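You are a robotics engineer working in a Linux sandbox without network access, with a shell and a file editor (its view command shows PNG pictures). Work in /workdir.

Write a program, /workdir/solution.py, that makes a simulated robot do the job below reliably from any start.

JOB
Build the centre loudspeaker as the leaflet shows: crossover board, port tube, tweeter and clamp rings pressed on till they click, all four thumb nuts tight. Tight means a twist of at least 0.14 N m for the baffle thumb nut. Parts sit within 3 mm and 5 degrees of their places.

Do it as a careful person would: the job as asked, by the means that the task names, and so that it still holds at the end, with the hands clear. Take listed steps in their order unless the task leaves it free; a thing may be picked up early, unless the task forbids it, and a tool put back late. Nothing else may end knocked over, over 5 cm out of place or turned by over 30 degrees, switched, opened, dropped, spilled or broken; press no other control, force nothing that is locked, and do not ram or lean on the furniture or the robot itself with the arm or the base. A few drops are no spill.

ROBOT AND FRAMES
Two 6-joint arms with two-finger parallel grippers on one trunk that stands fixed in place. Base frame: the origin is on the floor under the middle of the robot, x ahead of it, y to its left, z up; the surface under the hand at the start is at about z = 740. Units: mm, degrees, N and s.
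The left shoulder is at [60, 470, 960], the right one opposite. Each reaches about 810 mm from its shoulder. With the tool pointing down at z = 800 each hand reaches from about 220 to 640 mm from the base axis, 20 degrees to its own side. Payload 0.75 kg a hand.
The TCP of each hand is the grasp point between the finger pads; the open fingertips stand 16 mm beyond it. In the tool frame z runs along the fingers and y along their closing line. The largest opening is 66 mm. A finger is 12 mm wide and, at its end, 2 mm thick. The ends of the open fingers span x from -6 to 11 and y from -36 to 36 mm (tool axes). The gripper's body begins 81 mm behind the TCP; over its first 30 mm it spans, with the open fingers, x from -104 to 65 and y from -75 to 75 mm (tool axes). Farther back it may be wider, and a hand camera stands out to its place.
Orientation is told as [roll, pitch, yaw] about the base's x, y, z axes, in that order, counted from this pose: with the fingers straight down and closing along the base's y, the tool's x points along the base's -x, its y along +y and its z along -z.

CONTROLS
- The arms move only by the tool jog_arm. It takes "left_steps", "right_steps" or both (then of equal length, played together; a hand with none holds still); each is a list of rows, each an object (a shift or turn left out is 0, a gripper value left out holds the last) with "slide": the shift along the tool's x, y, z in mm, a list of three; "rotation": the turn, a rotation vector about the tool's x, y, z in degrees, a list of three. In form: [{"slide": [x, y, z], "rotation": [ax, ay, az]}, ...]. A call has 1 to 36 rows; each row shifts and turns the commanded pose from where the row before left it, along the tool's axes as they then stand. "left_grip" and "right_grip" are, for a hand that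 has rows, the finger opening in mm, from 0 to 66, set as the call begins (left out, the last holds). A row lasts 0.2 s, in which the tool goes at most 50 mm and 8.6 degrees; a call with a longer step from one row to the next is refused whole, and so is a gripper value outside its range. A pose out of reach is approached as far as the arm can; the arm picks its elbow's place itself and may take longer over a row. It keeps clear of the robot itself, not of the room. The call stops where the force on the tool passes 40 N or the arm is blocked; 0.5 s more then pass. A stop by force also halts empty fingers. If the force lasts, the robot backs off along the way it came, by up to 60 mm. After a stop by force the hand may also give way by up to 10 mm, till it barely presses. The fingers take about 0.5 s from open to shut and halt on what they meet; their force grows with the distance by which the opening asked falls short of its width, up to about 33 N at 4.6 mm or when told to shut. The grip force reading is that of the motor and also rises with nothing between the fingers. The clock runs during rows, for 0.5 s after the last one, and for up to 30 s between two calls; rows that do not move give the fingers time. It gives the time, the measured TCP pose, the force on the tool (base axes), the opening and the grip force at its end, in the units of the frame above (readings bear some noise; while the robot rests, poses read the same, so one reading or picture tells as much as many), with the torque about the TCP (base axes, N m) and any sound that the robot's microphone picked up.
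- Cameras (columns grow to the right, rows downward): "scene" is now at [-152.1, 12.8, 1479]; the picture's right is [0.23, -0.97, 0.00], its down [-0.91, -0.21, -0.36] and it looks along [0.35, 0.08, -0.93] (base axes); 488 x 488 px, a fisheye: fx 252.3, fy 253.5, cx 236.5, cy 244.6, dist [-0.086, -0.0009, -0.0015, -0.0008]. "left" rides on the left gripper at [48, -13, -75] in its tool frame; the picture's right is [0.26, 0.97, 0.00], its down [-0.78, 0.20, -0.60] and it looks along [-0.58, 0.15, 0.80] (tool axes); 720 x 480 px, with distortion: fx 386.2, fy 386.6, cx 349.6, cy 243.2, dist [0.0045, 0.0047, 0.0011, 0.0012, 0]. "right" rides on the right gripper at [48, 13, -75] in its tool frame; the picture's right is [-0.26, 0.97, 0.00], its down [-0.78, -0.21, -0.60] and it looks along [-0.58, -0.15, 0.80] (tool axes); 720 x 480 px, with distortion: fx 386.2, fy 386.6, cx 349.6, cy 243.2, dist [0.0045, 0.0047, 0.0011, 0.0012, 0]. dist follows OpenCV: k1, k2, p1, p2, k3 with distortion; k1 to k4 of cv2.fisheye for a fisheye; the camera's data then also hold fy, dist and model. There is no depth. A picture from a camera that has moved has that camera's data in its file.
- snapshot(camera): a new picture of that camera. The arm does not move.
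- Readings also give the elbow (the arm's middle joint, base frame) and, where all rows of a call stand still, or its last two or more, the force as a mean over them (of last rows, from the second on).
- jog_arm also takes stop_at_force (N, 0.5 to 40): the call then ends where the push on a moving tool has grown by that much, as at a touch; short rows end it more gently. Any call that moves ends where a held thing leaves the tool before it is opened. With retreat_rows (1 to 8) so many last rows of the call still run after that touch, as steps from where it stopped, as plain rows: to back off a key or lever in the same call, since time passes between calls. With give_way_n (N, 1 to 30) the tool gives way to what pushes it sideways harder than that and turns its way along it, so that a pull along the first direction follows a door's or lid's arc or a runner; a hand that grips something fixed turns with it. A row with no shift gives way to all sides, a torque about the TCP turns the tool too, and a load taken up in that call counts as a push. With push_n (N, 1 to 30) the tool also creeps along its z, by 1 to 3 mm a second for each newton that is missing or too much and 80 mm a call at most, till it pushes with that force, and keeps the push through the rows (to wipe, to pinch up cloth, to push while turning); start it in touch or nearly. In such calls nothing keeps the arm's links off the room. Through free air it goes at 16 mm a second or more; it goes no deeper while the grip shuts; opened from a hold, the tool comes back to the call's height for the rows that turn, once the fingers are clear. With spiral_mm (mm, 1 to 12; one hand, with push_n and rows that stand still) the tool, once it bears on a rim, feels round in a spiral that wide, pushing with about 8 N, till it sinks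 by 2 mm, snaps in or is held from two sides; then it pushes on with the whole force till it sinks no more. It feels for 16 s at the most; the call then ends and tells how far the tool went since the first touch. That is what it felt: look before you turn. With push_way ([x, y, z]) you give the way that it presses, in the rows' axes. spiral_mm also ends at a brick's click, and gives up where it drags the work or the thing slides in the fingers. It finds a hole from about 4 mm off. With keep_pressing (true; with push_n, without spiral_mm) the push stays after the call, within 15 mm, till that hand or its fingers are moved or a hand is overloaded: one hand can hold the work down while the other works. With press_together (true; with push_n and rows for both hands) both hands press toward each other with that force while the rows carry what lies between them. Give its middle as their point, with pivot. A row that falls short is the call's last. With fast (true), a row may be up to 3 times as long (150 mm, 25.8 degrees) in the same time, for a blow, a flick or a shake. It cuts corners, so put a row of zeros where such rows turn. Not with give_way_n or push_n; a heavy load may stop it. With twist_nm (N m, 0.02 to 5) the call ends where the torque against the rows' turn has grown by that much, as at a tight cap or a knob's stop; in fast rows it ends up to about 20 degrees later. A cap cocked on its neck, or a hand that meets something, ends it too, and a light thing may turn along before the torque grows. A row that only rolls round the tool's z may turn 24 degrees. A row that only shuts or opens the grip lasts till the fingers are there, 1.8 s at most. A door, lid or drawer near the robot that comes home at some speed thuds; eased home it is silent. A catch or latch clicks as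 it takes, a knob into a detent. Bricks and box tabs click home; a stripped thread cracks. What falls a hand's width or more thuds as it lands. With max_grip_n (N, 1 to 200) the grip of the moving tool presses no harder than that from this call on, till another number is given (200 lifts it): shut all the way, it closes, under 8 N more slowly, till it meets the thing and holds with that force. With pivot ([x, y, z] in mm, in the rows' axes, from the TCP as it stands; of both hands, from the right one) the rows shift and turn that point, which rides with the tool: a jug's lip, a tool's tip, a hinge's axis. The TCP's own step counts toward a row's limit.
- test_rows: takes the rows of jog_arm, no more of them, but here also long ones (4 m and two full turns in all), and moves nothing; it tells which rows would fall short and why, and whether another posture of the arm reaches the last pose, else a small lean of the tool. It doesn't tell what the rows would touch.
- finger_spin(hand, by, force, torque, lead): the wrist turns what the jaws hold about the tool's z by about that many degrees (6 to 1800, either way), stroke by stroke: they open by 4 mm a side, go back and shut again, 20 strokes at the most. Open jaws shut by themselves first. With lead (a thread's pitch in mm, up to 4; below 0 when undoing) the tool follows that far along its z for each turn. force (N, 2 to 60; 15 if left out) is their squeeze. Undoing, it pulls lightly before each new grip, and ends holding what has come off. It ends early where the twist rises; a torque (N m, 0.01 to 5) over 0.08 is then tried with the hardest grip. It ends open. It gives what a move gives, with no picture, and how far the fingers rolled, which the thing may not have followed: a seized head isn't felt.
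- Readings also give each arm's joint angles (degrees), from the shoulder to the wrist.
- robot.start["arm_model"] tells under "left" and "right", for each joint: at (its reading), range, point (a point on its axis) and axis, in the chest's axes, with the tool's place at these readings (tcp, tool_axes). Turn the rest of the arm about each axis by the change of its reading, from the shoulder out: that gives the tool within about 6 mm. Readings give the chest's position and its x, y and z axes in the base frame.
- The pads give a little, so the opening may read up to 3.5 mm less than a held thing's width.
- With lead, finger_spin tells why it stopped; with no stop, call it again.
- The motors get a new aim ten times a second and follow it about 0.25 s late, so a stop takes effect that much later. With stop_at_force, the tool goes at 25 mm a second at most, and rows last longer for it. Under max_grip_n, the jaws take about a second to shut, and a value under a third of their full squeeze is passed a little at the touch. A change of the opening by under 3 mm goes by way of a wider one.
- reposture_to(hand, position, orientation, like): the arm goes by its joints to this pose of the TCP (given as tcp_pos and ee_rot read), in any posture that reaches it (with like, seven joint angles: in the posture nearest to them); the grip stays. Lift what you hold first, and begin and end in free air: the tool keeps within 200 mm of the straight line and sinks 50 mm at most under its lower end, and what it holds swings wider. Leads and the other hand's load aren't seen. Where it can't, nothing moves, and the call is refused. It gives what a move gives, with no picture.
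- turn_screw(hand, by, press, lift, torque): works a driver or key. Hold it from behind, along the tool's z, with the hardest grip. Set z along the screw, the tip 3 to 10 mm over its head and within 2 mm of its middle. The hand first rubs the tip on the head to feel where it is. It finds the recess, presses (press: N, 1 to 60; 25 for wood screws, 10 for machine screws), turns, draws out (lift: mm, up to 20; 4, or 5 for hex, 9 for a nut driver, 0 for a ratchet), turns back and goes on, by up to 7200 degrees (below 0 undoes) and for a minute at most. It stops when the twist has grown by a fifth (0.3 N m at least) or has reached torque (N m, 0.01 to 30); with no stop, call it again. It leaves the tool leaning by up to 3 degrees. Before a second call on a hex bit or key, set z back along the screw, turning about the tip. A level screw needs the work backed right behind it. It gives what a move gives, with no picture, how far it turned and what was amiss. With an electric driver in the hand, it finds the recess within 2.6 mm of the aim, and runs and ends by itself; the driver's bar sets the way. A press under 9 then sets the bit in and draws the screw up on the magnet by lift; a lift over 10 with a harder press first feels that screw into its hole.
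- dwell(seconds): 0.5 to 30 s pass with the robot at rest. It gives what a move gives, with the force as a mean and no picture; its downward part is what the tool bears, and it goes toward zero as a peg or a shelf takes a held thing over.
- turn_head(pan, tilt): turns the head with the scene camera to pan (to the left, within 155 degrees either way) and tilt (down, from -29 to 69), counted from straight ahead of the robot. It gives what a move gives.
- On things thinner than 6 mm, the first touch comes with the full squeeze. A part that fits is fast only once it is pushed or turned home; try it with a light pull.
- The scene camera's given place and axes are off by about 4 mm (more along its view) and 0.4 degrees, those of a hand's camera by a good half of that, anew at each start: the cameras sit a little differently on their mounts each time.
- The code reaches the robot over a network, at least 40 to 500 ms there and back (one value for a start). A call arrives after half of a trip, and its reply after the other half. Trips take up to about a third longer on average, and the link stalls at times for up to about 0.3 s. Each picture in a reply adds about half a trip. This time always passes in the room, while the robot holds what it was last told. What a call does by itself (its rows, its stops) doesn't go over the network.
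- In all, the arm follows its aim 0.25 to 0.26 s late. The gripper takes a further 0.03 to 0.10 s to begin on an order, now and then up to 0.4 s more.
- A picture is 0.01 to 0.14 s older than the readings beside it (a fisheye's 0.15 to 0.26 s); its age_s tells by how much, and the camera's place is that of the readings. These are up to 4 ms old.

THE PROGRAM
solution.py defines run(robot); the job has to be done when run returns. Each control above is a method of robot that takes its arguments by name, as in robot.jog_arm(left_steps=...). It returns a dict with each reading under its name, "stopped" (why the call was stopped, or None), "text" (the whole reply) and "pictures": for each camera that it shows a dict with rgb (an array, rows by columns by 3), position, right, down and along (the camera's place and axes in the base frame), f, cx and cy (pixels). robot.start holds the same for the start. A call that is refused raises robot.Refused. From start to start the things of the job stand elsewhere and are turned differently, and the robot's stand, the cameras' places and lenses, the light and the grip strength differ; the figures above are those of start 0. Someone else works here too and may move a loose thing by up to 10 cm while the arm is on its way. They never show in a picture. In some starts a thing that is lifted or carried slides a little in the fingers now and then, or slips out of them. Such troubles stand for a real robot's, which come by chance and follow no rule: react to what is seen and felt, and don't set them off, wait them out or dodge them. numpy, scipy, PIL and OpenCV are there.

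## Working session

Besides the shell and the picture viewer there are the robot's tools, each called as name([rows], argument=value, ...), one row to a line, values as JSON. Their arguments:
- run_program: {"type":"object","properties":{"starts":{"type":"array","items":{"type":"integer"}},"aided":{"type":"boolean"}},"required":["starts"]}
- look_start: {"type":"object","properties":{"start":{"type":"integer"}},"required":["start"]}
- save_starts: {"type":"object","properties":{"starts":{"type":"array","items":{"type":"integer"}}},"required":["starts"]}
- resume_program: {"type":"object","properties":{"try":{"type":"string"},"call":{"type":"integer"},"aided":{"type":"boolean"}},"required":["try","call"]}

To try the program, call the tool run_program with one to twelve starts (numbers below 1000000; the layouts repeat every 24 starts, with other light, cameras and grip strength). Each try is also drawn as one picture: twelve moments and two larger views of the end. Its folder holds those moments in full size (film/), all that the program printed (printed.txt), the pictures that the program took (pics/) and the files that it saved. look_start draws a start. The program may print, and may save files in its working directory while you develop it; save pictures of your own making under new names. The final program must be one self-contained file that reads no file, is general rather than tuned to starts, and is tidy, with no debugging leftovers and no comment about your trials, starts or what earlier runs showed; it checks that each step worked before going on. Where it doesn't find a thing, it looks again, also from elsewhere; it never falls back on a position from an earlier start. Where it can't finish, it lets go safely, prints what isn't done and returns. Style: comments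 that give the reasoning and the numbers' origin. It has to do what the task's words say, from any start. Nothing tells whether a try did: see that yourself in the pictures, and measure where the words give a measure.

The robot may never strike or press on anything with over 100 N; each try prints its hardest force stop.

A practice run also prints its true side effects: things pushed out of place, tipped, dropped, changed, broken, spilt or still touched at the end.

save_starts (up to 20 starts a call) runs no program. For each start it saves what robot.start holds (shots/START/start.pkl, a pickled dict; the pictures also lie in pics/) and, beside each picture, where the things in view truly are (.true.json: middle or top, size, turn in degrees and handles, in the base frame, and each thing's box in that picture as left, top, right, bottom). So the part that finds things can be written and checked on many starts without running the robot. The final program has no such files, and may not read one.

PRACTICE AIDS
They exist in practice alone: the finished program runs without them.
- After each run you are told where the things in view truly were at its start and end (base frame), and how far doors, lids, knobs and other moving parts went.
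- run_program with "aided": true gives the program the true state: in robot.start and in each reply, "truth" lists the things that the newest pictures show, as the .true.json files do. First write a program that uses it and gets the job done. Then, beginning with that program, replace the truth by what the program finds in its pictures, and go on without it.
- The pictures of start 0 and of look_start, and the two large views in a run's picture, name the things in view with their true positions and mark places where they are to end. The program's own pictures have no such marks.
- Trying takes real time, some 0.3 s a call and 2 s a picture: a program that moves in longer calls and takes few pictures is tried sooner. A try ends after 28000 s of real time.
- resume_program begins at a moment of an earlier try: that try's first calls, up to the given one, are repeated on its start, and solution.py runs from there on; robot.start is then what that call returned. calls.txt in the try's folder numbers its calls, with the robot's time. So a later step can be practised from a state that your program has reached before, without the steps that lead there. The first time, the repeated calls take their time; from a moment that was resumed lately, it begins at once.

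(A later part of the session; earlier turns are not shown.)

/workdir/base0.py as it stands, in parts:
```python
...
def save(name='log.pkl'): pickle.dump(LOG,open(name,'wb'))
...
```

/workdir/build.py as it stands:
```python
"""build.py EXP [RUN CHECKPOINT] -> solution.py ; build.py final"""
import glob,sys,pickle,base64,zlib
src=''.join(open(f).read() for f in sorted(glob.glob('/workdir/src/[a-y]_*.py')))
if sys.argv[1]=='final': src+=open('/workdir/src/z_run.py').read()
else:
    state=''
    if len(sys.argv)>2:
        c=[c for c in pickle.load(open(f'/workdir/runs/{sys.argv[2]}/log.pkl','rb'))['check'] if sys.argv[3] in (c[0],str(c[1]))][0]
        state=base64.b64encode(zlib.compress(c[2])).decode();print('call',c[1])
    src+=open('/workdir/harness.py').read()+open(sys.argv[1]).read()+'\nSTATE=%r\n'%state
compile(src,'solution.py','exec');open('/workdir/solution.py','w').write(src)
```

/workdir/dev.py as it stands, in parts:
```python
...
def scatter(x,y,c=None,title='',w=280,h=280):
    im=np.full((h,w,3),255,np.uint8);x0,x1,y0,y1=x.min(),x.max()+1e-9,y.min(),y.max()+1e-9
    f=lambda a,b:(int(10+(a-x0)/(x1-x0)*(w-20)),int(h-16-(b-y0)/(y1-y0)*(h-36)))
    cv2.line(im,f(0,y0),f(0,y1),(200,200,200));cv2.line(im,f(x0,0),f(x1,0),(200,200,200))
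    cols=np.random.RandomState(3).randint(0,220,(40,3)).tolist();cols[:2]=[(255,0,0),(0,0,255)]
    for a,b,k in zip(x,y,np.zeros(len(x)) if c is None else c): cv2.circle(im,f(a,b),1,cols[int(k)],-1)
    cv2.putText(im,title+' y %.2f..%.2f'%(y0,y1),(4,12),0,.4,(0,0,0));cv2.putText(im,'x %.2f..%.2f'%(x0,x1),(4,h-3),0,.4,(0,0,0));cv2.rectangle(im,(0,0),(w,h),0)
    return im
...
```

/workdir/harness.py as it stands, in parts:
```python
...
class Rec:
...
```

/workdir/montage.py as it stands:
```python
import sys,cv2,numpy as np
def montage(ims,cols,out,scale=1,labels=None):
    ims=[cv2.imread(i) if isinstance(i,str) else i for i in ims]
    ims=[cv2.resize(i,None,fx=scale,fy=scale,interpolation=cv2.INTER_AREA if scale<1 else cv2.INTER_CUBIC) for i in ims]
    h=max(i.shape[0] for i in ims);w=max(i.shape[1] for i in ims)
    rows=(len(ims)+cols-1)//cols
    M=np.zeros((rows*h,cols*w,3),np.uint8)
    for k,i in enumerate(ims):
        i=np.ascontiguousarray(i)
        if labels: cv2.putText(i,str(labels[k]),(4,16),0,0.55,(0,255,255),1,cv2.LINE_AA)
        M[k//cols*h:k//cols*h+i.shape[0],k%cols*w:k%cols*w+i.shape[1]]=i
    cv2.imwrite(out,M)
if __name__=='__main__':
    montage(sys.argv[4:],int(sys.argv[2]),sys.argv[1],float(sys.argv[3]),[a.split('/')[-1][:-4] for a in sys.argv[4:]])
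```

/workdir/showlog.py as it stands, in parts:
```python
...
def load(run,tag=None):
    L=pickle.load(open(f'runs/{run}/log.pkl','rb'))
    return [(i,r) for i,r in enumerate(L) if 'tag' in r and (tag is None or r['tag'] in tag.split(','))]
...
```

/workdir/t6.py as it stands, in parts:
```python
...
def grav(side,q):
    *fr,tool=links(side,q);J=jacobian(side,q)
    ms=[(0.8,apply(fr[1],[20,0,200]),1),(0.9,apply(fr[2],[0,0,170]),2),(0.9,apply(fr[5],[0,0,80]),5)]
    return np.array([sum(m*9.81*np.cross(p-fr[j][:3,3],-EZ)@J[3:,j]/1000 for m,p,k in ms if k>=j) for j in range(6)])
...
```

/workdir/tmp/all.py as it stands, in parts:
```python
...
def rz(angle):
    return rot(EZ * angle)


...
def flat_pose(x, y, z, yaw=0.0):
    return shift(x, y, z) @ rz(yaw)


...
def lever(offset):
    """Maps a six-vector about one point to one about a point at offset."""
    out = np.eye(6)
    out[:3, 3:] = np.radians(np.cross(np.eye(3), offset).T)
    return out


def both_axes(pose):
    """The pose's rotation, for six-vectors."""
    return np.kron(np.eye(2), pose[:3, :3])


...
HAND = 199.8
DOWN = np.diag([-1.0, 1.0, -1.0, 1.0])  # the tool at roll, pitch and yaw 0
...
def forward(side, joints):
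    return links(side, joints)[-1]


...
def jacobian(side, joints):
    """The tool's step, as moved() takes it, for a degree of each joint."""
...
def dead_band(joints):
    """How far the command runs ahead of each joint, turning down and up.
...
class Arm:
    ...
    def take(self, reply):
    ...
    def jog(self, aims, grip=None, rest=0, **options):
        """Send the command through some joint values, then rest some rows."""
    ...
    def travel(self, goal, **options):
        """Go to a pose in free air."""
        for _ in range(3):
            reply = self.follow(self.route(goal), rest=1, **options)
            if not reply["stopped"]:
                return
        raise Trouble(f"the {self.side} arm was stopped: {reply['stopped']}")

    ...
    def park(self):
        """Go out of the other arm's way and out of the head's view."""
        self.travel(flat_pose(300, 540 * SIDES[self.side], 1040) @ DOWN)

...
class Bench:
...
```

View /workdir/tmp/m.png

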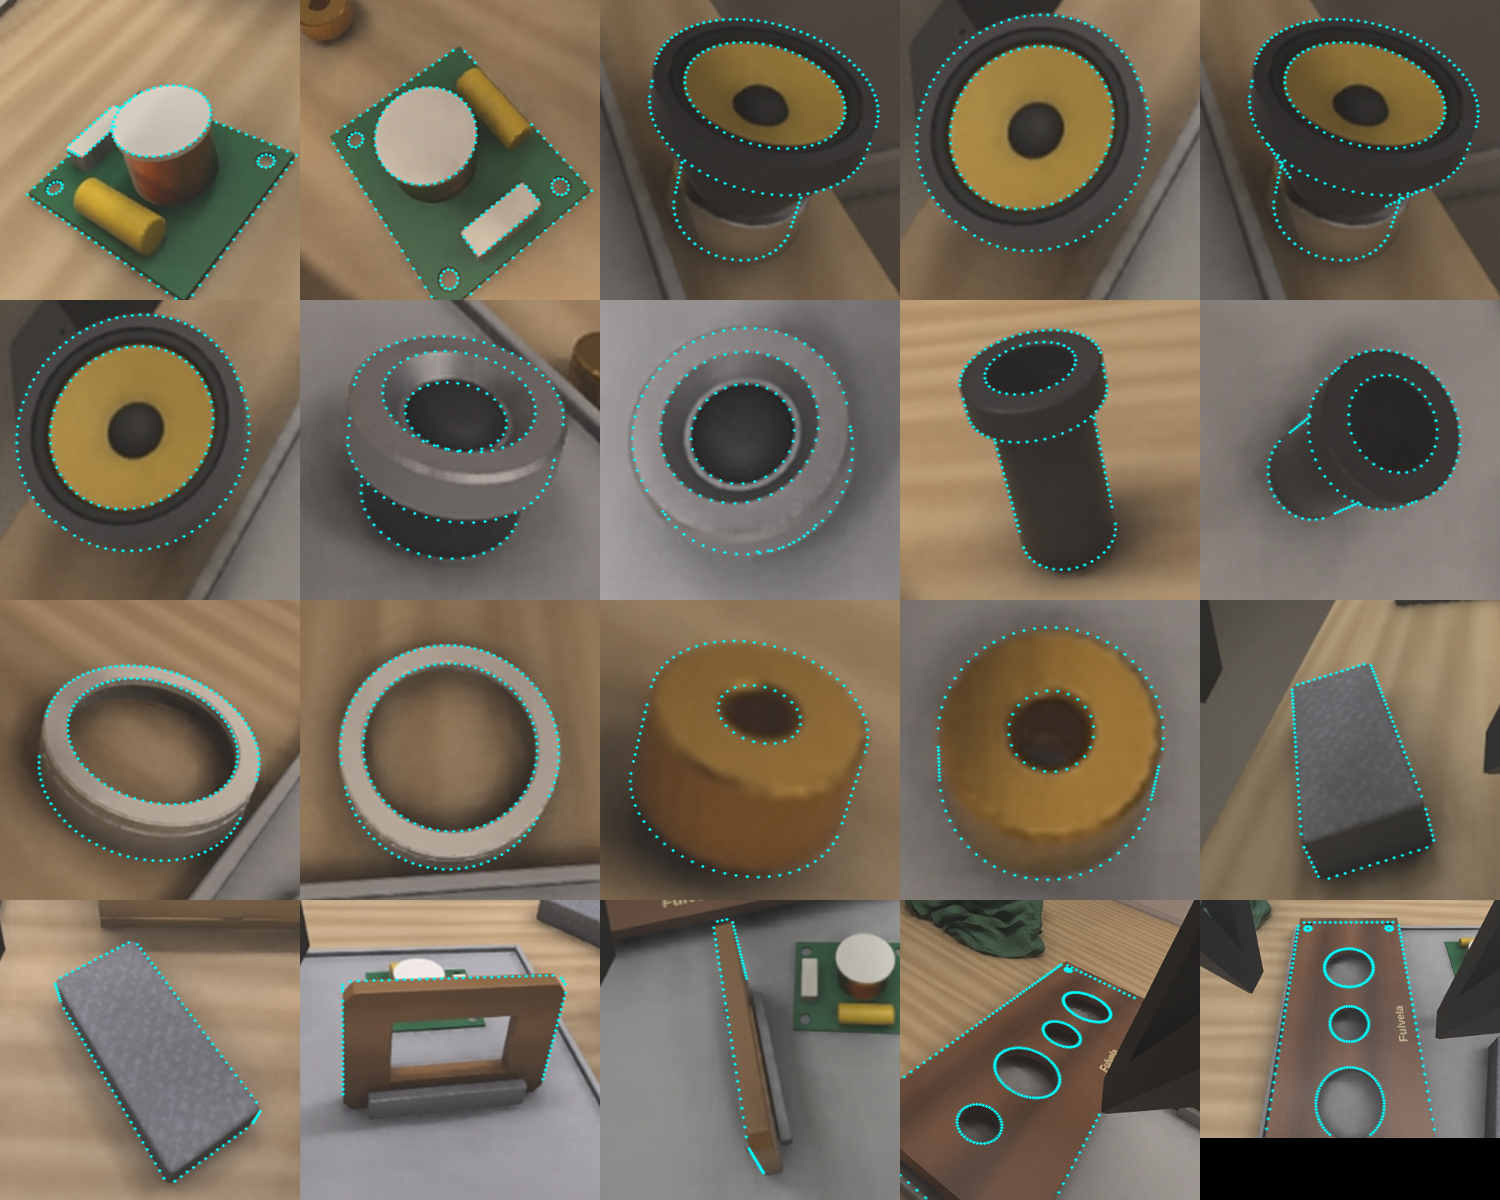

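```bash
cd /workdir && cat t10.py; sed -n '/^def run/,$p' runs/008_start15/solution.py | head -50; python3 - <<'E'
import pickle,numpy as np
L=pickle.load(open('tmp/layouts.pkl','rb'))
for k,T in L.items():
    g=lambda n:[t for t in T if n in t['name']]
    f=lambda n:' '.join('%d,%d'%tuple(t['centre'][:2])+('/%d'%t['yaw'] if n in('cabinet','driver','panel') else '') for t in g(n))
    print(k,'cab',f('cabinet'),'|',f('driver'),f('panel'),'| brd',f('board'),'| pad',f('pad'),'| nut',f('nut'))
E
```

```text
from dev import *
exec(open('t6.py').read().split("def grav")[1].split("def model")[0].join(["def grav",""]))
R=[]
for st in range(12):
    L=pickle.load(open(f'runs/007_start{st}/log.pkl','rb'));last={}
    for r in L:
        if 'cmd' not in r: continue
        s=r['side'];C=shift(*r['cmd'][0]);C[:3,:3]=r['cmd'][1];qc=inverse(s,C);q=inverse(s,read_pose(s,r))
        J=jacobian(s,q);tau=(np.degrees(J[:3]).T@r[s+'_force'])/1000+J[3:].T@r[s+'_moment']
        if s in last: R.append(np.r_[st,SIDES[s],q,qc-q,tau,q-last[s],grav(s,q)])
        last[s]=q
R=np.array(R);np.save('tmp/play.npy',R)
montage([scatter(R[:,8+j],R[:,14+j],R[:,0],'tau/lag') for j in range(6)]+[scatter(R[:,26+j] if 0<j<5 else R[:,2+j],R[:,8+j],R[:,20+j]>0,'lag/grav') for j in range(6)]+[scatter(R[:,26+j] if 0<j<5 else R[:,2+j],R[:,14+j],R[:,20+j]>0,'tau/grav') for j in range(6)],6,'tmp/p.png')
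for j in range(6):
    A=np.c_[R[:,14+j],R[:,26+j],np.ones(len(R))];c=np.linalg.lstsq(A,R[:,8+j],rcond=1e-6)[0];print(j,c,(A@c-R[:,8+j]).std())
def run(robot):
    buf=io.StringIO()
    try:
        with contextlib.redirect_stdout(buf): body(robot)
    finally: open('out.txt','w').write(buf.getvalue()); save()
def body(robot):
    LOG.append(robot.start)
    L,R=Arm(robot,'left'),Arm(robot,'right')
    L.go([520,200,1000],rpy(0,-25,-30)@rz(0),wait=2);L.snap('leaflet')
    L.go([540,120,1000],rpy(0,-35,-30)@rz(0),wait=2);L.snap('leaflet')
    L.go([350,120,930],rpy(0,0,0),wait=2)
    for i in range(3):
        p=L.snap('x')['pictures']['left'];print('NOISE',p['position'],L.last['left_tcp_pos'],p['along'],L.last['left_ee_rot']);L.last=robot.dwell(seconds=0.5)
    r=robot.test_rows(left_steps=[dict(slide=[0,0,1])]);print('TEST',r)
    r=robot.test_rows(left_steps=[dict(slide=[-400,0,1])]);print('TEST',r)
    Rv=rz(90)@ry(-65)@R0@rz(-15)
    R.go(view('right',[350,120,1000],Rv,330,(350,200)),Rv,wait=2)
    for yaw in (0,-45,-90,-135,-180):
        L.go(L.p,rpy(0,0,yaw),wait=2); R.go(R.p,wait=1); R.snap('grip')
    R.go(view('right',[350,120,955],Rv,220,(350,160)),Rv,wait=2)
    for yaw,gap in ((-180,66),(-90,66),(-90,20),(0,20)):
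        L.go(L.p,rpy(0,0,yaw),grip=gap,wait=3); R.go(R.p,wait=1); R.snap('grip')
    r=robot.reposture_to(hand='right',position=[350,-300,1000],orientation=[0,0,0]);print('REPOST',r['text'])
    r=robot.finger_spin(hand='right',by=200);print('SPIN',r['text'])
0 cab 542,114/-90 | 520,-190/-90 525,448/-98 | brd 661,81 | pad 417,183 382,97 | nut 372,-370 427,-294 698,-331 547,-146
1 cab 495,66/-90 | 470,-240/-90 480,395/-90 | brd 579,365 | pad 370,330 356,185 | nut 377,-57 641,-168 530,-193 587,53
2 cab 493,-56/-167 | 470,-290/-90 491,348/-93 | brd 610,98 | pad 375,104 424,304 | nut 486,-258 447,-461 319,-301 316,-346
3 cab 558,20/-111 | 470,-290/-90 476,349/-90 | brd 698,336 | pad 420,310 401,58 | nut 590,-259 516,-210 419,-34 416,-101
4 cab 508,146/-88 | 458,-168/-92 469,495/-91 | brd 627,274 | pad 355,211 567,441 | nut 650,175 361,75 644,-133 293,-133
5 cab 533,84/88 | 470,-240/-90 480,395/-90 | brd 580,330 | pad 370,330 393,158 | nut 652,-333 368,65 349,-397 636,-242
6 cab 504,85/91 | 466,-215/-91 476,399/-89 | brd 644,126 | pad 361,189 423,349 | nut 414,65 613,-11 619,-430 457,-427
7 cab 505,162/-89 | 470,-140/-90 480,495/-90 | brd 585,460 | pad 419,448 386,255 | nut 399,53 386,146 392,-310 292,-101
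8 cab 450,70/-90 | 420,-240/-90 430,395/-90 | brd 536,370 | pad 320,330 607,148 | nut 472,-95 528,-85 520,-197 307,38
9 cab 541,27/-61 | 463,-288/-91 493,351/-91 | brd 355,74 | pad 382,287 457,287 | nut 390,-396 673,-166 358,-111 312,-15
10 cab 484,68/-94 | 470,-240/-90 482,403/-88 | brd 368,131 | pad 449,311 606,126 | nut 642,-389 472,-398 389,-322 339,-61
11 cab 414,130/-31 | 420,-190/-90 439,440/-86 | brd 551,390 | pad 335,367 409,373 | nut 365,-380 566,-25 357,-291 306,-26
12 cab 450,20/-90 |   | brd 509,284 | pad 326,134 581,132 | nut 552,54 595,-202 575,-348 279,-483
13 cab 598,119/-93 | 470,-190/-90  | brd 583,412 | pad 420,142 336,182 | nut 455,-335 403,-359 643,-158
14 cab 450,-30/-90 |   | brd 290,84 | pad 330,234 405,233 | nut 364,-108 570,-384 622,-347 328,-529
15 cab 450,70/-90 | 420,-240/-90  | brd 335,162 | pad 308,319 382,323 | nut 557,-39 315,94
16 cab 528,61/-86 |   | brd 575,340 | pad 334,195 398,85 | nut 354,-164 428,147 411,-49 328,15
17 cab 387,133/50 |   | brd 580,380 | pad 606,242 435,397 | nut 559,-291 568,-152 600,23 379,-203
18 cab 546,-36/-9 | 520,-290/-90  | brd 646,117 | pad 420,280 419,130 | nut 469,-474 445,-220 617,-401
19 cab 500,170/-90 |   | brd 376,290 | pad 370,430 445,430 | nut 439,-340 554,-152 283,-193 325,99
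20 cab 450,20/-90 | 420,-290/-90  | brd 625,278 | pad 333,103 527,279 | nut 593,45 638,-263 575,-301
21 cab 549,154/-93 |   | brd 467,427 | pad 380,428 397,233 | nut 429,-164 443,163 392,-303 374,105
22 cab 487,12/-88 |   | brd 612,23 | pad 353,94 366,275 | nut 475,-219 594,-285 351,-9 594,-390
23 cab 492,33/8 | 470,-290/-90 478,349/-89 | brd 580,286 | pad 370,282 393,162 | nut 640,-455 535,-103
```

```bash
cd /workdir && cat > exp2.py <<'E'
def body(robot):
    b=Bench(robot);rs=np.random.RandomState(int(robot.start['left_tcp_pos'][0]*10));D=[]
    b.arms[1].park();arm=b.arms[0]
    def sync():
        p=forward(arm.side,arm.aim);j=robot._last[arm.side+'_joint angles']
        arm.take(robot.reposture_to(hand=arm.side,position=p[:3,3].tolist(),orientation=Rotation.from_matrix((p@DOWN)[:3,:3]).as_euler('xyz',degrees=True).tolist(),like=list(j)))
    def rec(tag,r):
        D.append(dict(tag=tag,aim=arm.aim.copy(),q=arm.joints.copy(),t=r['time'],f=r['left_force'],m=r['left_moment'],j=r['left_joint angles']))
    Rec._last=property(lambda s:s.log[-1][2])
    for k,(x,y,z) in enumerate(((350,-20,900),(330,100,900),(400,300,900),(330,-20,900))):
        arm.travel(flat_pose(x,y,z,rs.uniform(-60,60))@DOWN);rec('travel',robot._last);sync();rec('sync',robot._last)
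        q0=arm.joints.copy()
        for i in range(45):
            d,u=dead_band(q0)
            if i%3==0: way=rs.choice((-1,1),6);a=q0+np.where(way>0,u,d)+way*rs.uniform(0.1,.6,6)
            else: a=arm.aim+way*rs.uniform(0,.3,6)*(i%15!=14)
            rec('step',arm.jog([a]))
        for i in range(6): rec('still',arm.take(robot.dwell(seconds=1)))
    _pk.dump(D,open('fine.pkl','wb'))
E
python3 build.py exp2.py
```

```text
(no output)
```

run_program(starts=[0,1,4])

```text
start 0: the program ran to its end; ended at 246 s after 213 calls; force stops 0; side effects: none; picture: runs/010_start0/film.png
truly, at the start (base frame, mm): speaker cabinet middle [542.0, 114.0, 788.0], turned -90.0 degrees; window brace middle [547.0, 380.0, 778.0], turned -8.0 degrees; front baffle middle [535.0, 523.0, 762.0], turned -8.0 degrees; felt pad middle [417.0, 183.0, 751.0], turned 44.0 degrees; felt pad middle [382.0, 97.0, 751.0], turned -88.0 degrees; woofer middle [425.0, -230.0, 767.0], turned 107.0 degrees; woofer middle [399.0, -3.0, 761.0], turned -15.0 degrees; crossover board middle [661.0, 81.0, 751.0], turned 106.0 degrees; tweeter middle [742.0, -244.0, 752.0], turned 84.0 degrees; port tube middle [489.0, -138.0, 773.0], turned 170.0 degrees; clamp ring middle [494.0, -405.0, 746.0], turned 12.0 degrees; clamp ring middle [515.0, -200.0, 752.0], turned -90.0 degrees; baffle thumb nut middle [372.0, -370.0, 747.0], turned 165.0 degrees; baffle thumb nut middle [427.0, -294.0, 753.0], turned -58.0 degrees; baffle thumb nut middle [698.0, -331.0, 747.0], turned 52.0 degrees; baffle thumb nut middle [547.0, -146.0, 753.0], turned -5.0 degrees
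truly, at the end (base frame, mm): speaker cabinet middle [542.0, 114.0, 788.0], turned -90.0 degrees; window brace middle [547.0, 380.0, 778.0], turned -8.0 degrees; front baffle middle [535.0, 523.0, 762.0], turned -8.0 degrees; felt pad middle [417.0, 183.0, 751.0], turned 44.0 degrees; felt pad middle [382.0, 97.0, 751.0], turned -88.0 degrees; woofer middle [425.0, -230.0, 767.0], turned 107.0 degrees; woofer middle [399.0, -3.0, 761.0], turned -15.0 degrees; crossover board middle [661.0, 81.0, 751.0], turned 106.0 degrees; tweeter middle [742.0, -244.0, 752.0], turned 84.0 degrees; port tube middle [489.0, -138.0, 773.0], turned 170.0 degrees; clamp ring middle [494.0, -405.0, 746.0], turned 12.0 degrees; clamp ring middle [515.0, -200.0, 752.0], turned -90.0 degrees; baffle thumb nut middle [372.0, -370.0, 747.0], turned 165.0 degrees; baffle thumb nut middle [427.0, -294.0, 753.0], turned -58.0 degrees; speaker driver tray middle [520.0, -190.0, 746.0], turned -90.0 degrees; orange plug middle [400.0, -521.0, 746.0], turned -175.0 degrees

start 1: the program ran to its end; ended at 216 s after 213 calls; force stops 0; side effects: none; picture: runs/010_start1/film.png
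truly, at the start (base frame, mm): speaker cabinet middle [495.0, 66.0, 788.0], turned -90.0 degrees; window brace middle [512.0, 330.0, 778.0], turned 0.0 degrees; front baffle middle [480.0, 470.0, 762.0], turned 0.0 degrees; felt pad middle [370.0, 330.0, 757.0], turned 0.0 degrees; felt pad middle [356.0, 185.0, 751.0], turned -104.0 degrees; woofer middle [644.0, -233.0, 761.0], turned 171.0 degrees; woofer middle [621.0, -63.0, 761.0], turned -156.0 degrees; crossover board middle [579.0, 365.0, 757.0], turned 88.0 degrees; tweeter middle [312.0, -309.0, 752.0], turned -138.0 degrees; port tube middle [432.0, -287.0, 773.0], turned 177.0 degrees; clamp ring middle [331.0, 76.0, 746.0], turned -162.0 degrees; clamp ring middle [579.0, -445.0, 746.0], turned 172.0 degrees; baffle thumb nut middle [377.0, -57.0, 747.0], turned -56.0 degrees; baffle thumb nut middle [641.0, -168.0, 747.0], turned 97.0 degrees; baffle thumb nut middle [530.0, -193.0, 753.0], turned -97.0 degrees; speaker driver tray middle [470.0, -240.0, 746.0], turned -90.0 degrees
truly, at the end (base frame, mm): speaker cabinet middle [495.0, 66.0, 788.0], turned -90.0 degrees; window brace middle [512.0, 330.0, 778.0], turned 0.0 degrees; front baffle middle [480.0, 470.0, 762.0], turned 0.0 degrees; felt pad middle [370.0, 330.0, 757.0], turned 0.0 degrees; felt pad middle [356.0, 185.0, 751.0], turned -104.0 degrees; woofer middle [644.0, -233.0, 761.0], turned 171.0 degrees; crossover board middle [579.0, 365.0, 757.0], turned 88.0 degrees; tweeter middle [312.0, -309.0, 752.0], turned -138.0 degrees; port tube middle [432.0, -287.0, 773.0], turned 177.0 degrees; clamp ring middle [331.0, 76.0, 746.0], turned -162.0 degrees; clamp ring middle [579.0, -445.0, 746.0], turned 172.0 degrees; baffle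 thumb nut middle [377.0, -57.0, 747.0], turned -56.0 degrees; orange plug middle [350.0, -571.0, 746.0], turned -175.0 degrees; speaker driver tray middle [470.0, -240.0, 746.0], turned -90.0 degrees; orange plug middle [390.0, -571.0, 746.0], turned -80.0 degrees; red plug middle [424.0, -571.0, 746.0], turned -6.0 degrees

start 4: the program ran to its end; ended at 197 s after 213 calls; force stops 0; side effects: none; picture: runs/010_start4/film.png
truly, at the start (base frame, mm): speaker cabinet middle [508.0, 146.0, 788.0], turned -88.0 degrees; window brace middle [501.0, 429.0, 778.0], turned -1.0 degrees; front baffle middle [470.0, 570.0, 762.0], turned -1.0 degrees; felt pad middle [355.0, 211.0, 751.0], turned -6.0 degrees; felt pad middle [567.0, 441.0, 757.0], turned 98.0 degrees; woofer middle [631.0, 66.0, 761.0], turned -172.0 degrees; woofer middle [538.0, -221.0, 767.0], turned -113.0 degrees; crossover board middle [627.0, 274.0, 751.0], turned -102.0 degrees; tweeter middle [397.0, 4.0, 752.0], turned -105.0 degrees; port tube middle [381.0, -242.0, 773.0], turned -160.0 degrees; clamp ring middle [381.0, -86.0, 752.0], turned 74.0 degrees; clamp ring middle [621.0, -25.0, 746.0], turned 98.0 degrees; baffle thumb nut middle [650.0, 175.0, 747.0], turned -56.0 degrees; baffle thumb nut middle [361.0, 75.0, 747.0], turned 136.0 degrees; baffle thumb nut middle [644.0, -133.0, 747.0], turned 179.0 degrees; speaker driver tray middle [458.0, -168.0, 746.0], turned -92.0 degrees
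truly, at the end (base frame, mm): speaker cabinet middle [508.0, 146.0, 788.0], turned -88.0 degrees; window brace middle [501.0, 429.0, 778.0], turned -1.0 degrees; front baffle middle [470.0, 570.0, 762.0], turned -1.0 degrees; felt pad middle [355.0, 211.0, 751.0], turned -6.0 degrees; felt pad middle [567.0, 441.0, 757.0], turned 98.0 degrees; woofer middle [631.0, 66.0, 761.0], turned -172.0 degrees; woofer middle [538.0, -221.0, 767.0], turned -113.0 degrees; crossover board middle [627.0, 274.0, 751.0], turned -102.0 degrees; tweeter middle [397.0, 4.0, 752.0], turned -105.0 degrees; port tube middle [381.0, -242.0, 773.0], turned -160.0 degrees; clamp ring middle [381.0, -86.0, 752.0], turned 74.0 degrees; clamp ring middle [621.0, -25.0, 746.0], turned 98.0 degrees; baffle thumb nut middle [650.0, 175.0, 747.0], turned -56.0 degrees; baffle thumb nut middle [361.0, 75.0, 747.0], turned 136.0 degrees; speaker driver tray middle [458.0, -168.0, 746.0], turned -92.0 degrees; orange plug middle [350.0, -471.0, 746.0], turned -175.0 degrees
```

```bash
cd /workdir && cat runs/010_start0/out.txt; cat > t18.py <<'E'
from dev import *
ims=[]
for st in (0,1,4):
    D=pickle.load(open(f'runs/010_start{st}/fine.pkl','rb'))
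    A=np.array([d['aim'] for d in D]);Q=np.array([d['q'] for d in D]);dq=np.r_[[np.zeros(6)],np.diff(Q,axis=0)]
    for j in range(6):
        c=np.where(dq[:,j]>.04,1,np.where(dq[:,j]<-.04,0,5));ims.append(scatter(np.arange(len(D))*1.,(A-Q)[:,j],c,'lag%d'%j,w=520,h=230))
    if st==0:
        for i in list(range(0,16))+list(range(45,56)):print(D[i]['tag'],(A-Q)[i],dq[i],D[i]['f'])
montage([ims[j+6*k] for j in range(6) for k in range(3)],3,'tmp/m.png')
E
rm tmp/m.png; python3 t18.py
```

```text
END calls 213 real 148 cpu 1
travel [ 0.12  0.77 -0.4   0.1   0.25 -0.1 ] [0. 0. 0. 0. 0. 0.] [-11.7, 21.8, -3.2]
sync [ 0.09 -0.45 -0.17  0.04 -0.06 -0.12] [ 0.03  1.22 -0.23  0.05  0.31  0.02] [-2.7, 5.5, 1.6]
step [ 0.13 -0.02 -0.97 -0.03  0.44 -0.25] [ 0.1   1.18  1.82  0.51 -0.92 -0.25] [-3.7, 7.3, 1.8]
step [ 0.06 -0.35 -1.05  0.07  0.5  -0.24] [ 0.08  0.41  0.24 -0.07 -0.08 -0.03] [5.0, -8.1, 3.4]
step [ 0.16 -0.27 -0.98  0.07  0.3  -0.36] [ 0.01  0.03  0.2   0.07  0.18 -0.11] [-9.7, 19.1, -1.5]
step [ 0.18 -2.38 -1.54 -0.18  0.52  0.05] [ 0.32 -1.65 -0.16 -0.74 -0.37  0.79] [8.0, -10.9, -3.0]
step [ 0.22 -2.39 -0.94 -0.21  0.21  0.01] [ 0.23 -0.04 -0.56 -0.21  0.15  0.14] [2.5, -3.5, -4.1]
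step [ 0.14 -2.54 -0.58 -0.22 -0.08  0.06] [ 0.11  0.05 -0.15 -0.22  0.1   0.02] [3.0, -7.8, -2.2]
step [-0.27 -0.21 -0.86 -0.    0.1  -0.27] [-0.17  1.43  0.02 -0.18  0.36 -0.8 ] [-13.4, 21.9, -2.6]
step [-0.13 -0.07 -0.64 -0.26  0.19 -0.3 ] [-0.03  0.09 -0.05  0.01 -0.27 -0.02] [1.1, -2.2, 3.3]
step [ 0.03 -0.46 -0.6  -0.09  0.07 -0.05] [-0.01  0.4  -0.02 -0.26  0.05 -0.31] [-12.2, 21.9, -1.3]
step [-0.05 -3.26 -0.38  0.08  0.11  0.18] [-0.1  -1.01 -1.77  1.35  1.4  -0.  ] [-1.4, 1.1, -6.6]
step [ 0.01 -3.32  0.08  0.3   0.02 -0.15] [ 0.01 -0.07 -0.53  0.02  0.38  0.22] [-2.0, 2.8, -5.7]
step [ 0.28 -3.47  0.38  0.16 -0.23 -0.14] [-0.01 -0.11 -0.53  0.41  0.34 -0.1 ] [-1.4, 3.2, -6.4]
step [-0.16 -1.27  0.98 -0.11 -0.68  0.04] [-0.64  1.86 -0.32 -1.    0.12 -0.09] [-5.3, 10.0, 1.6]
step [-0.17 -1.06  0.67 -0.06 -0.29 -0.25] [-0.17  0.07  0.11 -0.08 -0.36  0.03] [3.7, -7.7, 5.3]
step [-0.13 -0.75 -0.49 -0.33  0.02  0.11] [-0.18  0.14 -0.42  0.06  0.15  0.12] [-12.9, 20.0, -2.6]
step [-0.12 -0.76 -0.38 -0.33 -0.08  0.12] [-0.01  0.01 -0.11 -0.    0.1  -0.01] [-12.2, 20.1, -2.2]
still [-0.09 -0.7  -0.51 -0.32 -0.01  0.15] [-0.03 -0.06  0.13 -0.   -0.07 -0.03] [-11.0, 16.8, -2.0]
still [-0.08 -0.77 -0.35 -0.32 -0.09  0.16] [-0.01  0.07 -0.16 -0.    0.09 -0.01] [-8.6, 14.4, -0.9]
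still [-0.06 -0.81 -0.27 -0.32 -0.13  0.18] [-0.02  0.04 -0.08 -0.    0.04 -0.02] [-7.9, 13.6, -1.1]
still [-0.05 -0.84 -0.24 -0.32 -0.14  0.18] [-0.01  0.02 -0.03 -0.    0.   -0.01] [-7.1, 11.3, -0.9]
still [-0.05 -0.87 -0.17 -0.33 -0.17  0.08] [ 0.    0.04 -0.07  0.01  0.03  0.1 ] [-6.8, 9.8, 0.2]
still [-0.04 -0.86 -0.21 -0.33 -0.14  0.1 ] [-0.01 -0.01  0.04 -0.   -0.03 -0.01] [-5.2, 8.6, 0.0]
travel [-0.12 -1.24  0.25 -0.04 -0.25  0.1 ] [ -4.75 -28.91  47.93   0.41 -21.81  32.53] [9.8, -13.0, -1.0]
sync [-0.12 -1.16  0.02 -0.04 -0.09 -0.  ] [ 0.   -0.08  0.23  0.   -0.16  0.1 ] [1.3, -1.4, -0.3]
step [-0.19 -1.61 -0.38  0.17 -0.55  0.04] [-0.41 -0.01 -0.16  0.42 -0.08  0.54] [-1.8, 1.4, -2.8]
```

View /workdir/tmp/m.png

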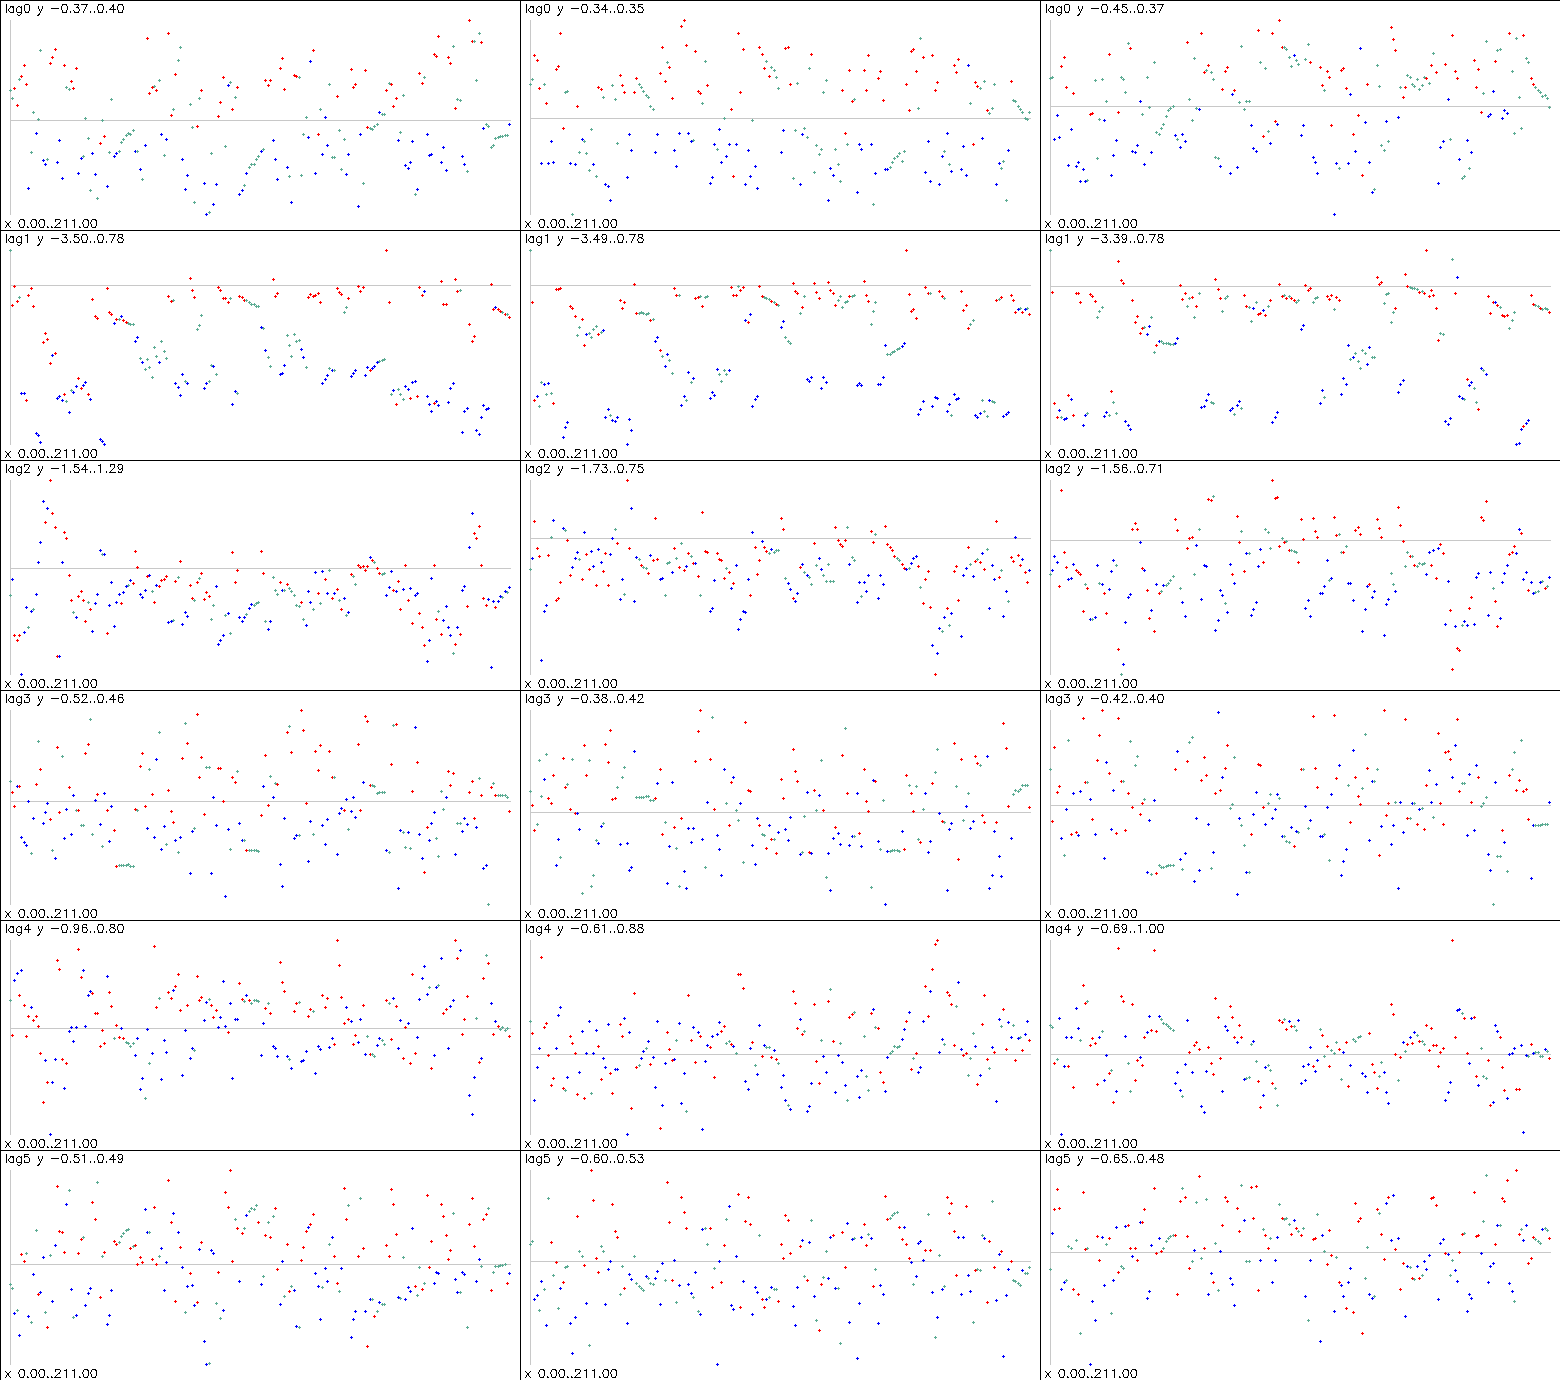

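```bash
cd /workdir && sed -n '/^def grav/,/^def model/p' t6.py; python3 t10.py; cat > t19.py <<'E'
from dev import *
exec(open('t6.py').read().split("def grav")[1].split("def model")[0].join(["def grav",""]))
R=np.load('tmp/play.npy');C=[np.linalg.lstsq(np.c_[R[:,14+j],R[:,26+j],np.ones(len(R))],R[:,8+j],rcond=1e-6)[0] for j in range(6)];C=np.array(C)
ims=[]
for st in (0,1):
    D=pickle.load(open(f'runs/010_start{st}/fine.pkl','rb'));W=[];T=[]
    for d in D:
        q=d['q'];J=jacobian('left',q);tau=(np.degrees(J[:3]).T@d['f'])/1000+J[3:].T@d['m'];T.append(tau)
        true=q+C[:,0]*tau+C[:,1]*grav('left',q)+C[:,2];w=J@(true-d['aim']);W.append(both_axes(rz(q[0]))@w)
    W=np.array(W);T=np.array(T);print('joint reading vs ik',np.std([np.delete(d['j'],2)-d['q'] for d in D],0))
    print('sd',W.std(0));[print(k,(W[k:]-W[:-k]).std(0)/2**.5) for k in (1,2,3,5,8,12)]
    Q=np.array([d['q'] for d in D]);dq=np.r_[[np.zeros(6)],np.diff(Q,axis=0)]
    ims+=[scatter(np.arange(len(D))*1.,W[:,j],[{'step':0,'sync':1}.get(d['tag'],5) for d in D],'wander%d'%j,w=520,h=200) for j in range(6)]
ims+=[scatter(np.arange(len(D))*1.,T[:,j],np.where(dq[:,j]>.04,1,np.where(dq[:,j]<-.04,0,5)),'tau%d'%j,w=520,h=200) for j in range(6)]
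montage([ims[j+6*k] for j in range(6) for k in range(3)],3,'tmp/m.png')
E
rm tmp/m.png; python3 t19.py
```

```text
def grav(side,q):
    *fr,tool=links(side,q);J=jacobian(side,q)
    ms=[(0.8,apply(fr[1],[20,0,200]),1),(0.9,apply(fr[2],[0,0,170]),2),(0.9,apply(fr[5],[0,0,80]),5)]
    return np.array([sum(m*9.81*np.cross(p-fr[j][:3,3],-EZ)@J[3:,j]/1000 for m,p,k in ms if k>=j) for j in range(6)])
def model(side,q,x,M,g):
0 [-0.05  0.    0.08] 0.29046471094808873
1 [ 0.15 -0.02 -0.21] 0.884613329469626
2 [-0.12  0.45 -1.38] 0.4456577863777683
3 [ 0.01  0.68 -0.13] 0.4396135934651763
4 [ 0.02 -0.55  0.04] 0.38180445603438085
5 [-1.21  0.    0.13] 0.4226946129711764
joint reading vs ik [0.03 0.05 0.08 0.05 0.07 0.05]
sd [ 2.38  1.5  10.62  0.19  1.2   0.24]
1 [1.47 1.11 6.5  0.15 0.77 0.19]
2 [1.93 1.36 8.88 0.19 1.03 0.23]
3 [ 2.29  1.52 10.69  0.21  1.25  0.27]
5 [2.16 1.46 9.92 0.19 1.18 0.22]
8 [2.11 1.49 9.35 0.2  1.09 0.24]
12 [2.09 1.54 9.75 0.19 1.12 0.23]
joint reading vs ik [0.03 0.05 0.08 0.04 0.07 0.05]
sd [ 2.63  1.32 11.44  0.16  1.34  0.24]
1 [1.61 1.03 6.84 0.14 0.84 0.18]
2 [2.13 1.26 9.37 0.16 1.15 0.23]
3 [ 2.5   1.37 11.43  0.17  1.38  0.24]
5 [ 2.41  1.33 10.81  0.16  1.3   0.24]
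8 [ 2.33  1.36 10.6   0.16  1.28  0.23]
12 [ 2.35  1.46 10.09  0.17  1.24  0.25]
```

View /workdir/tmp/m.png

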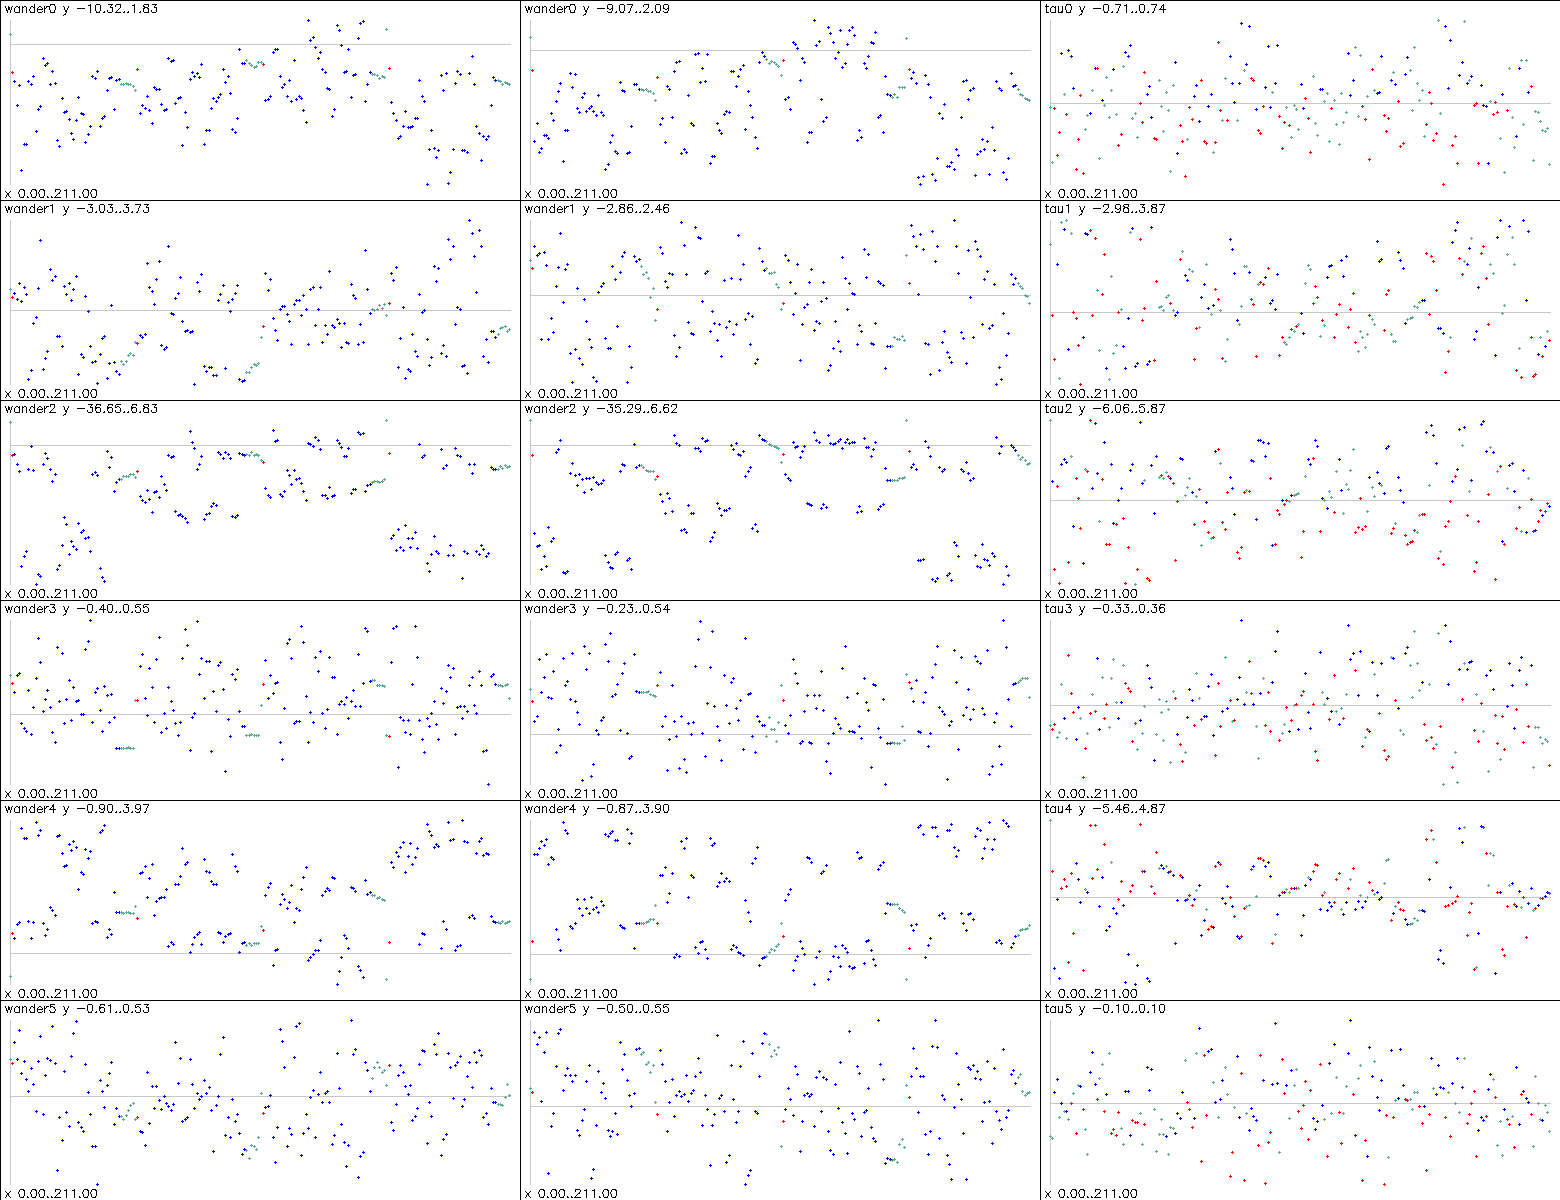

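```bash
cd /workdir && cat > t19.py <<'E'
from dev import *
ims=[];X=[]
for st in (0,1,4):
    D=pickle.load(open(f'runs/010_start{st}/fine.pkl','rb'));k=-1
    for i,d in enumerate(D):
        k+=d['tag']=='travel'
        if d['tag']!='step':continue
        q=d['q'];J=jacobian('left',q);Jw=lever(-HAND*forward('left',q)[:3,2])@J
        tau=np.r_[(np.degrees(Jw[:3]).T@d['f'])[:3]/1000,(J[3:].T@d['m'])[3:]]
        X.append(np.r_[st,k,d['aim']-q,tau,q-D[i-1]['q'],d['aim']-D[i-1]['aim'],q])
X=np.array(X);np.save('tmp/fine.npy',X)
for j in range(6):
    c=np.where(X[:,14+j]>.06,1,np.where(X[:,14+j]<-.06,0,5))
    ims+=[scatter(X[:,2+j],X[:,8+j],X[:,1],'tau/lag %d'%j,w=380,h=220),scatter(X[:,14+j],X[:,8+j],X[:,1],'tau/dq',w=380,h=220),scatter(X[:,14+j],X[:,2+j],X[:,1],'lag/dq',w=380,h=220),scatter(X[:,2+j]+X[:,14+j],X[:,14+j],X[:,1],'dq/(aim-q0)',w=380,h=220)]
montage(ims,4,'tmp/m.png')
E
rm tmp/m.png; python3 t19.py
```

```text
(no output)
```

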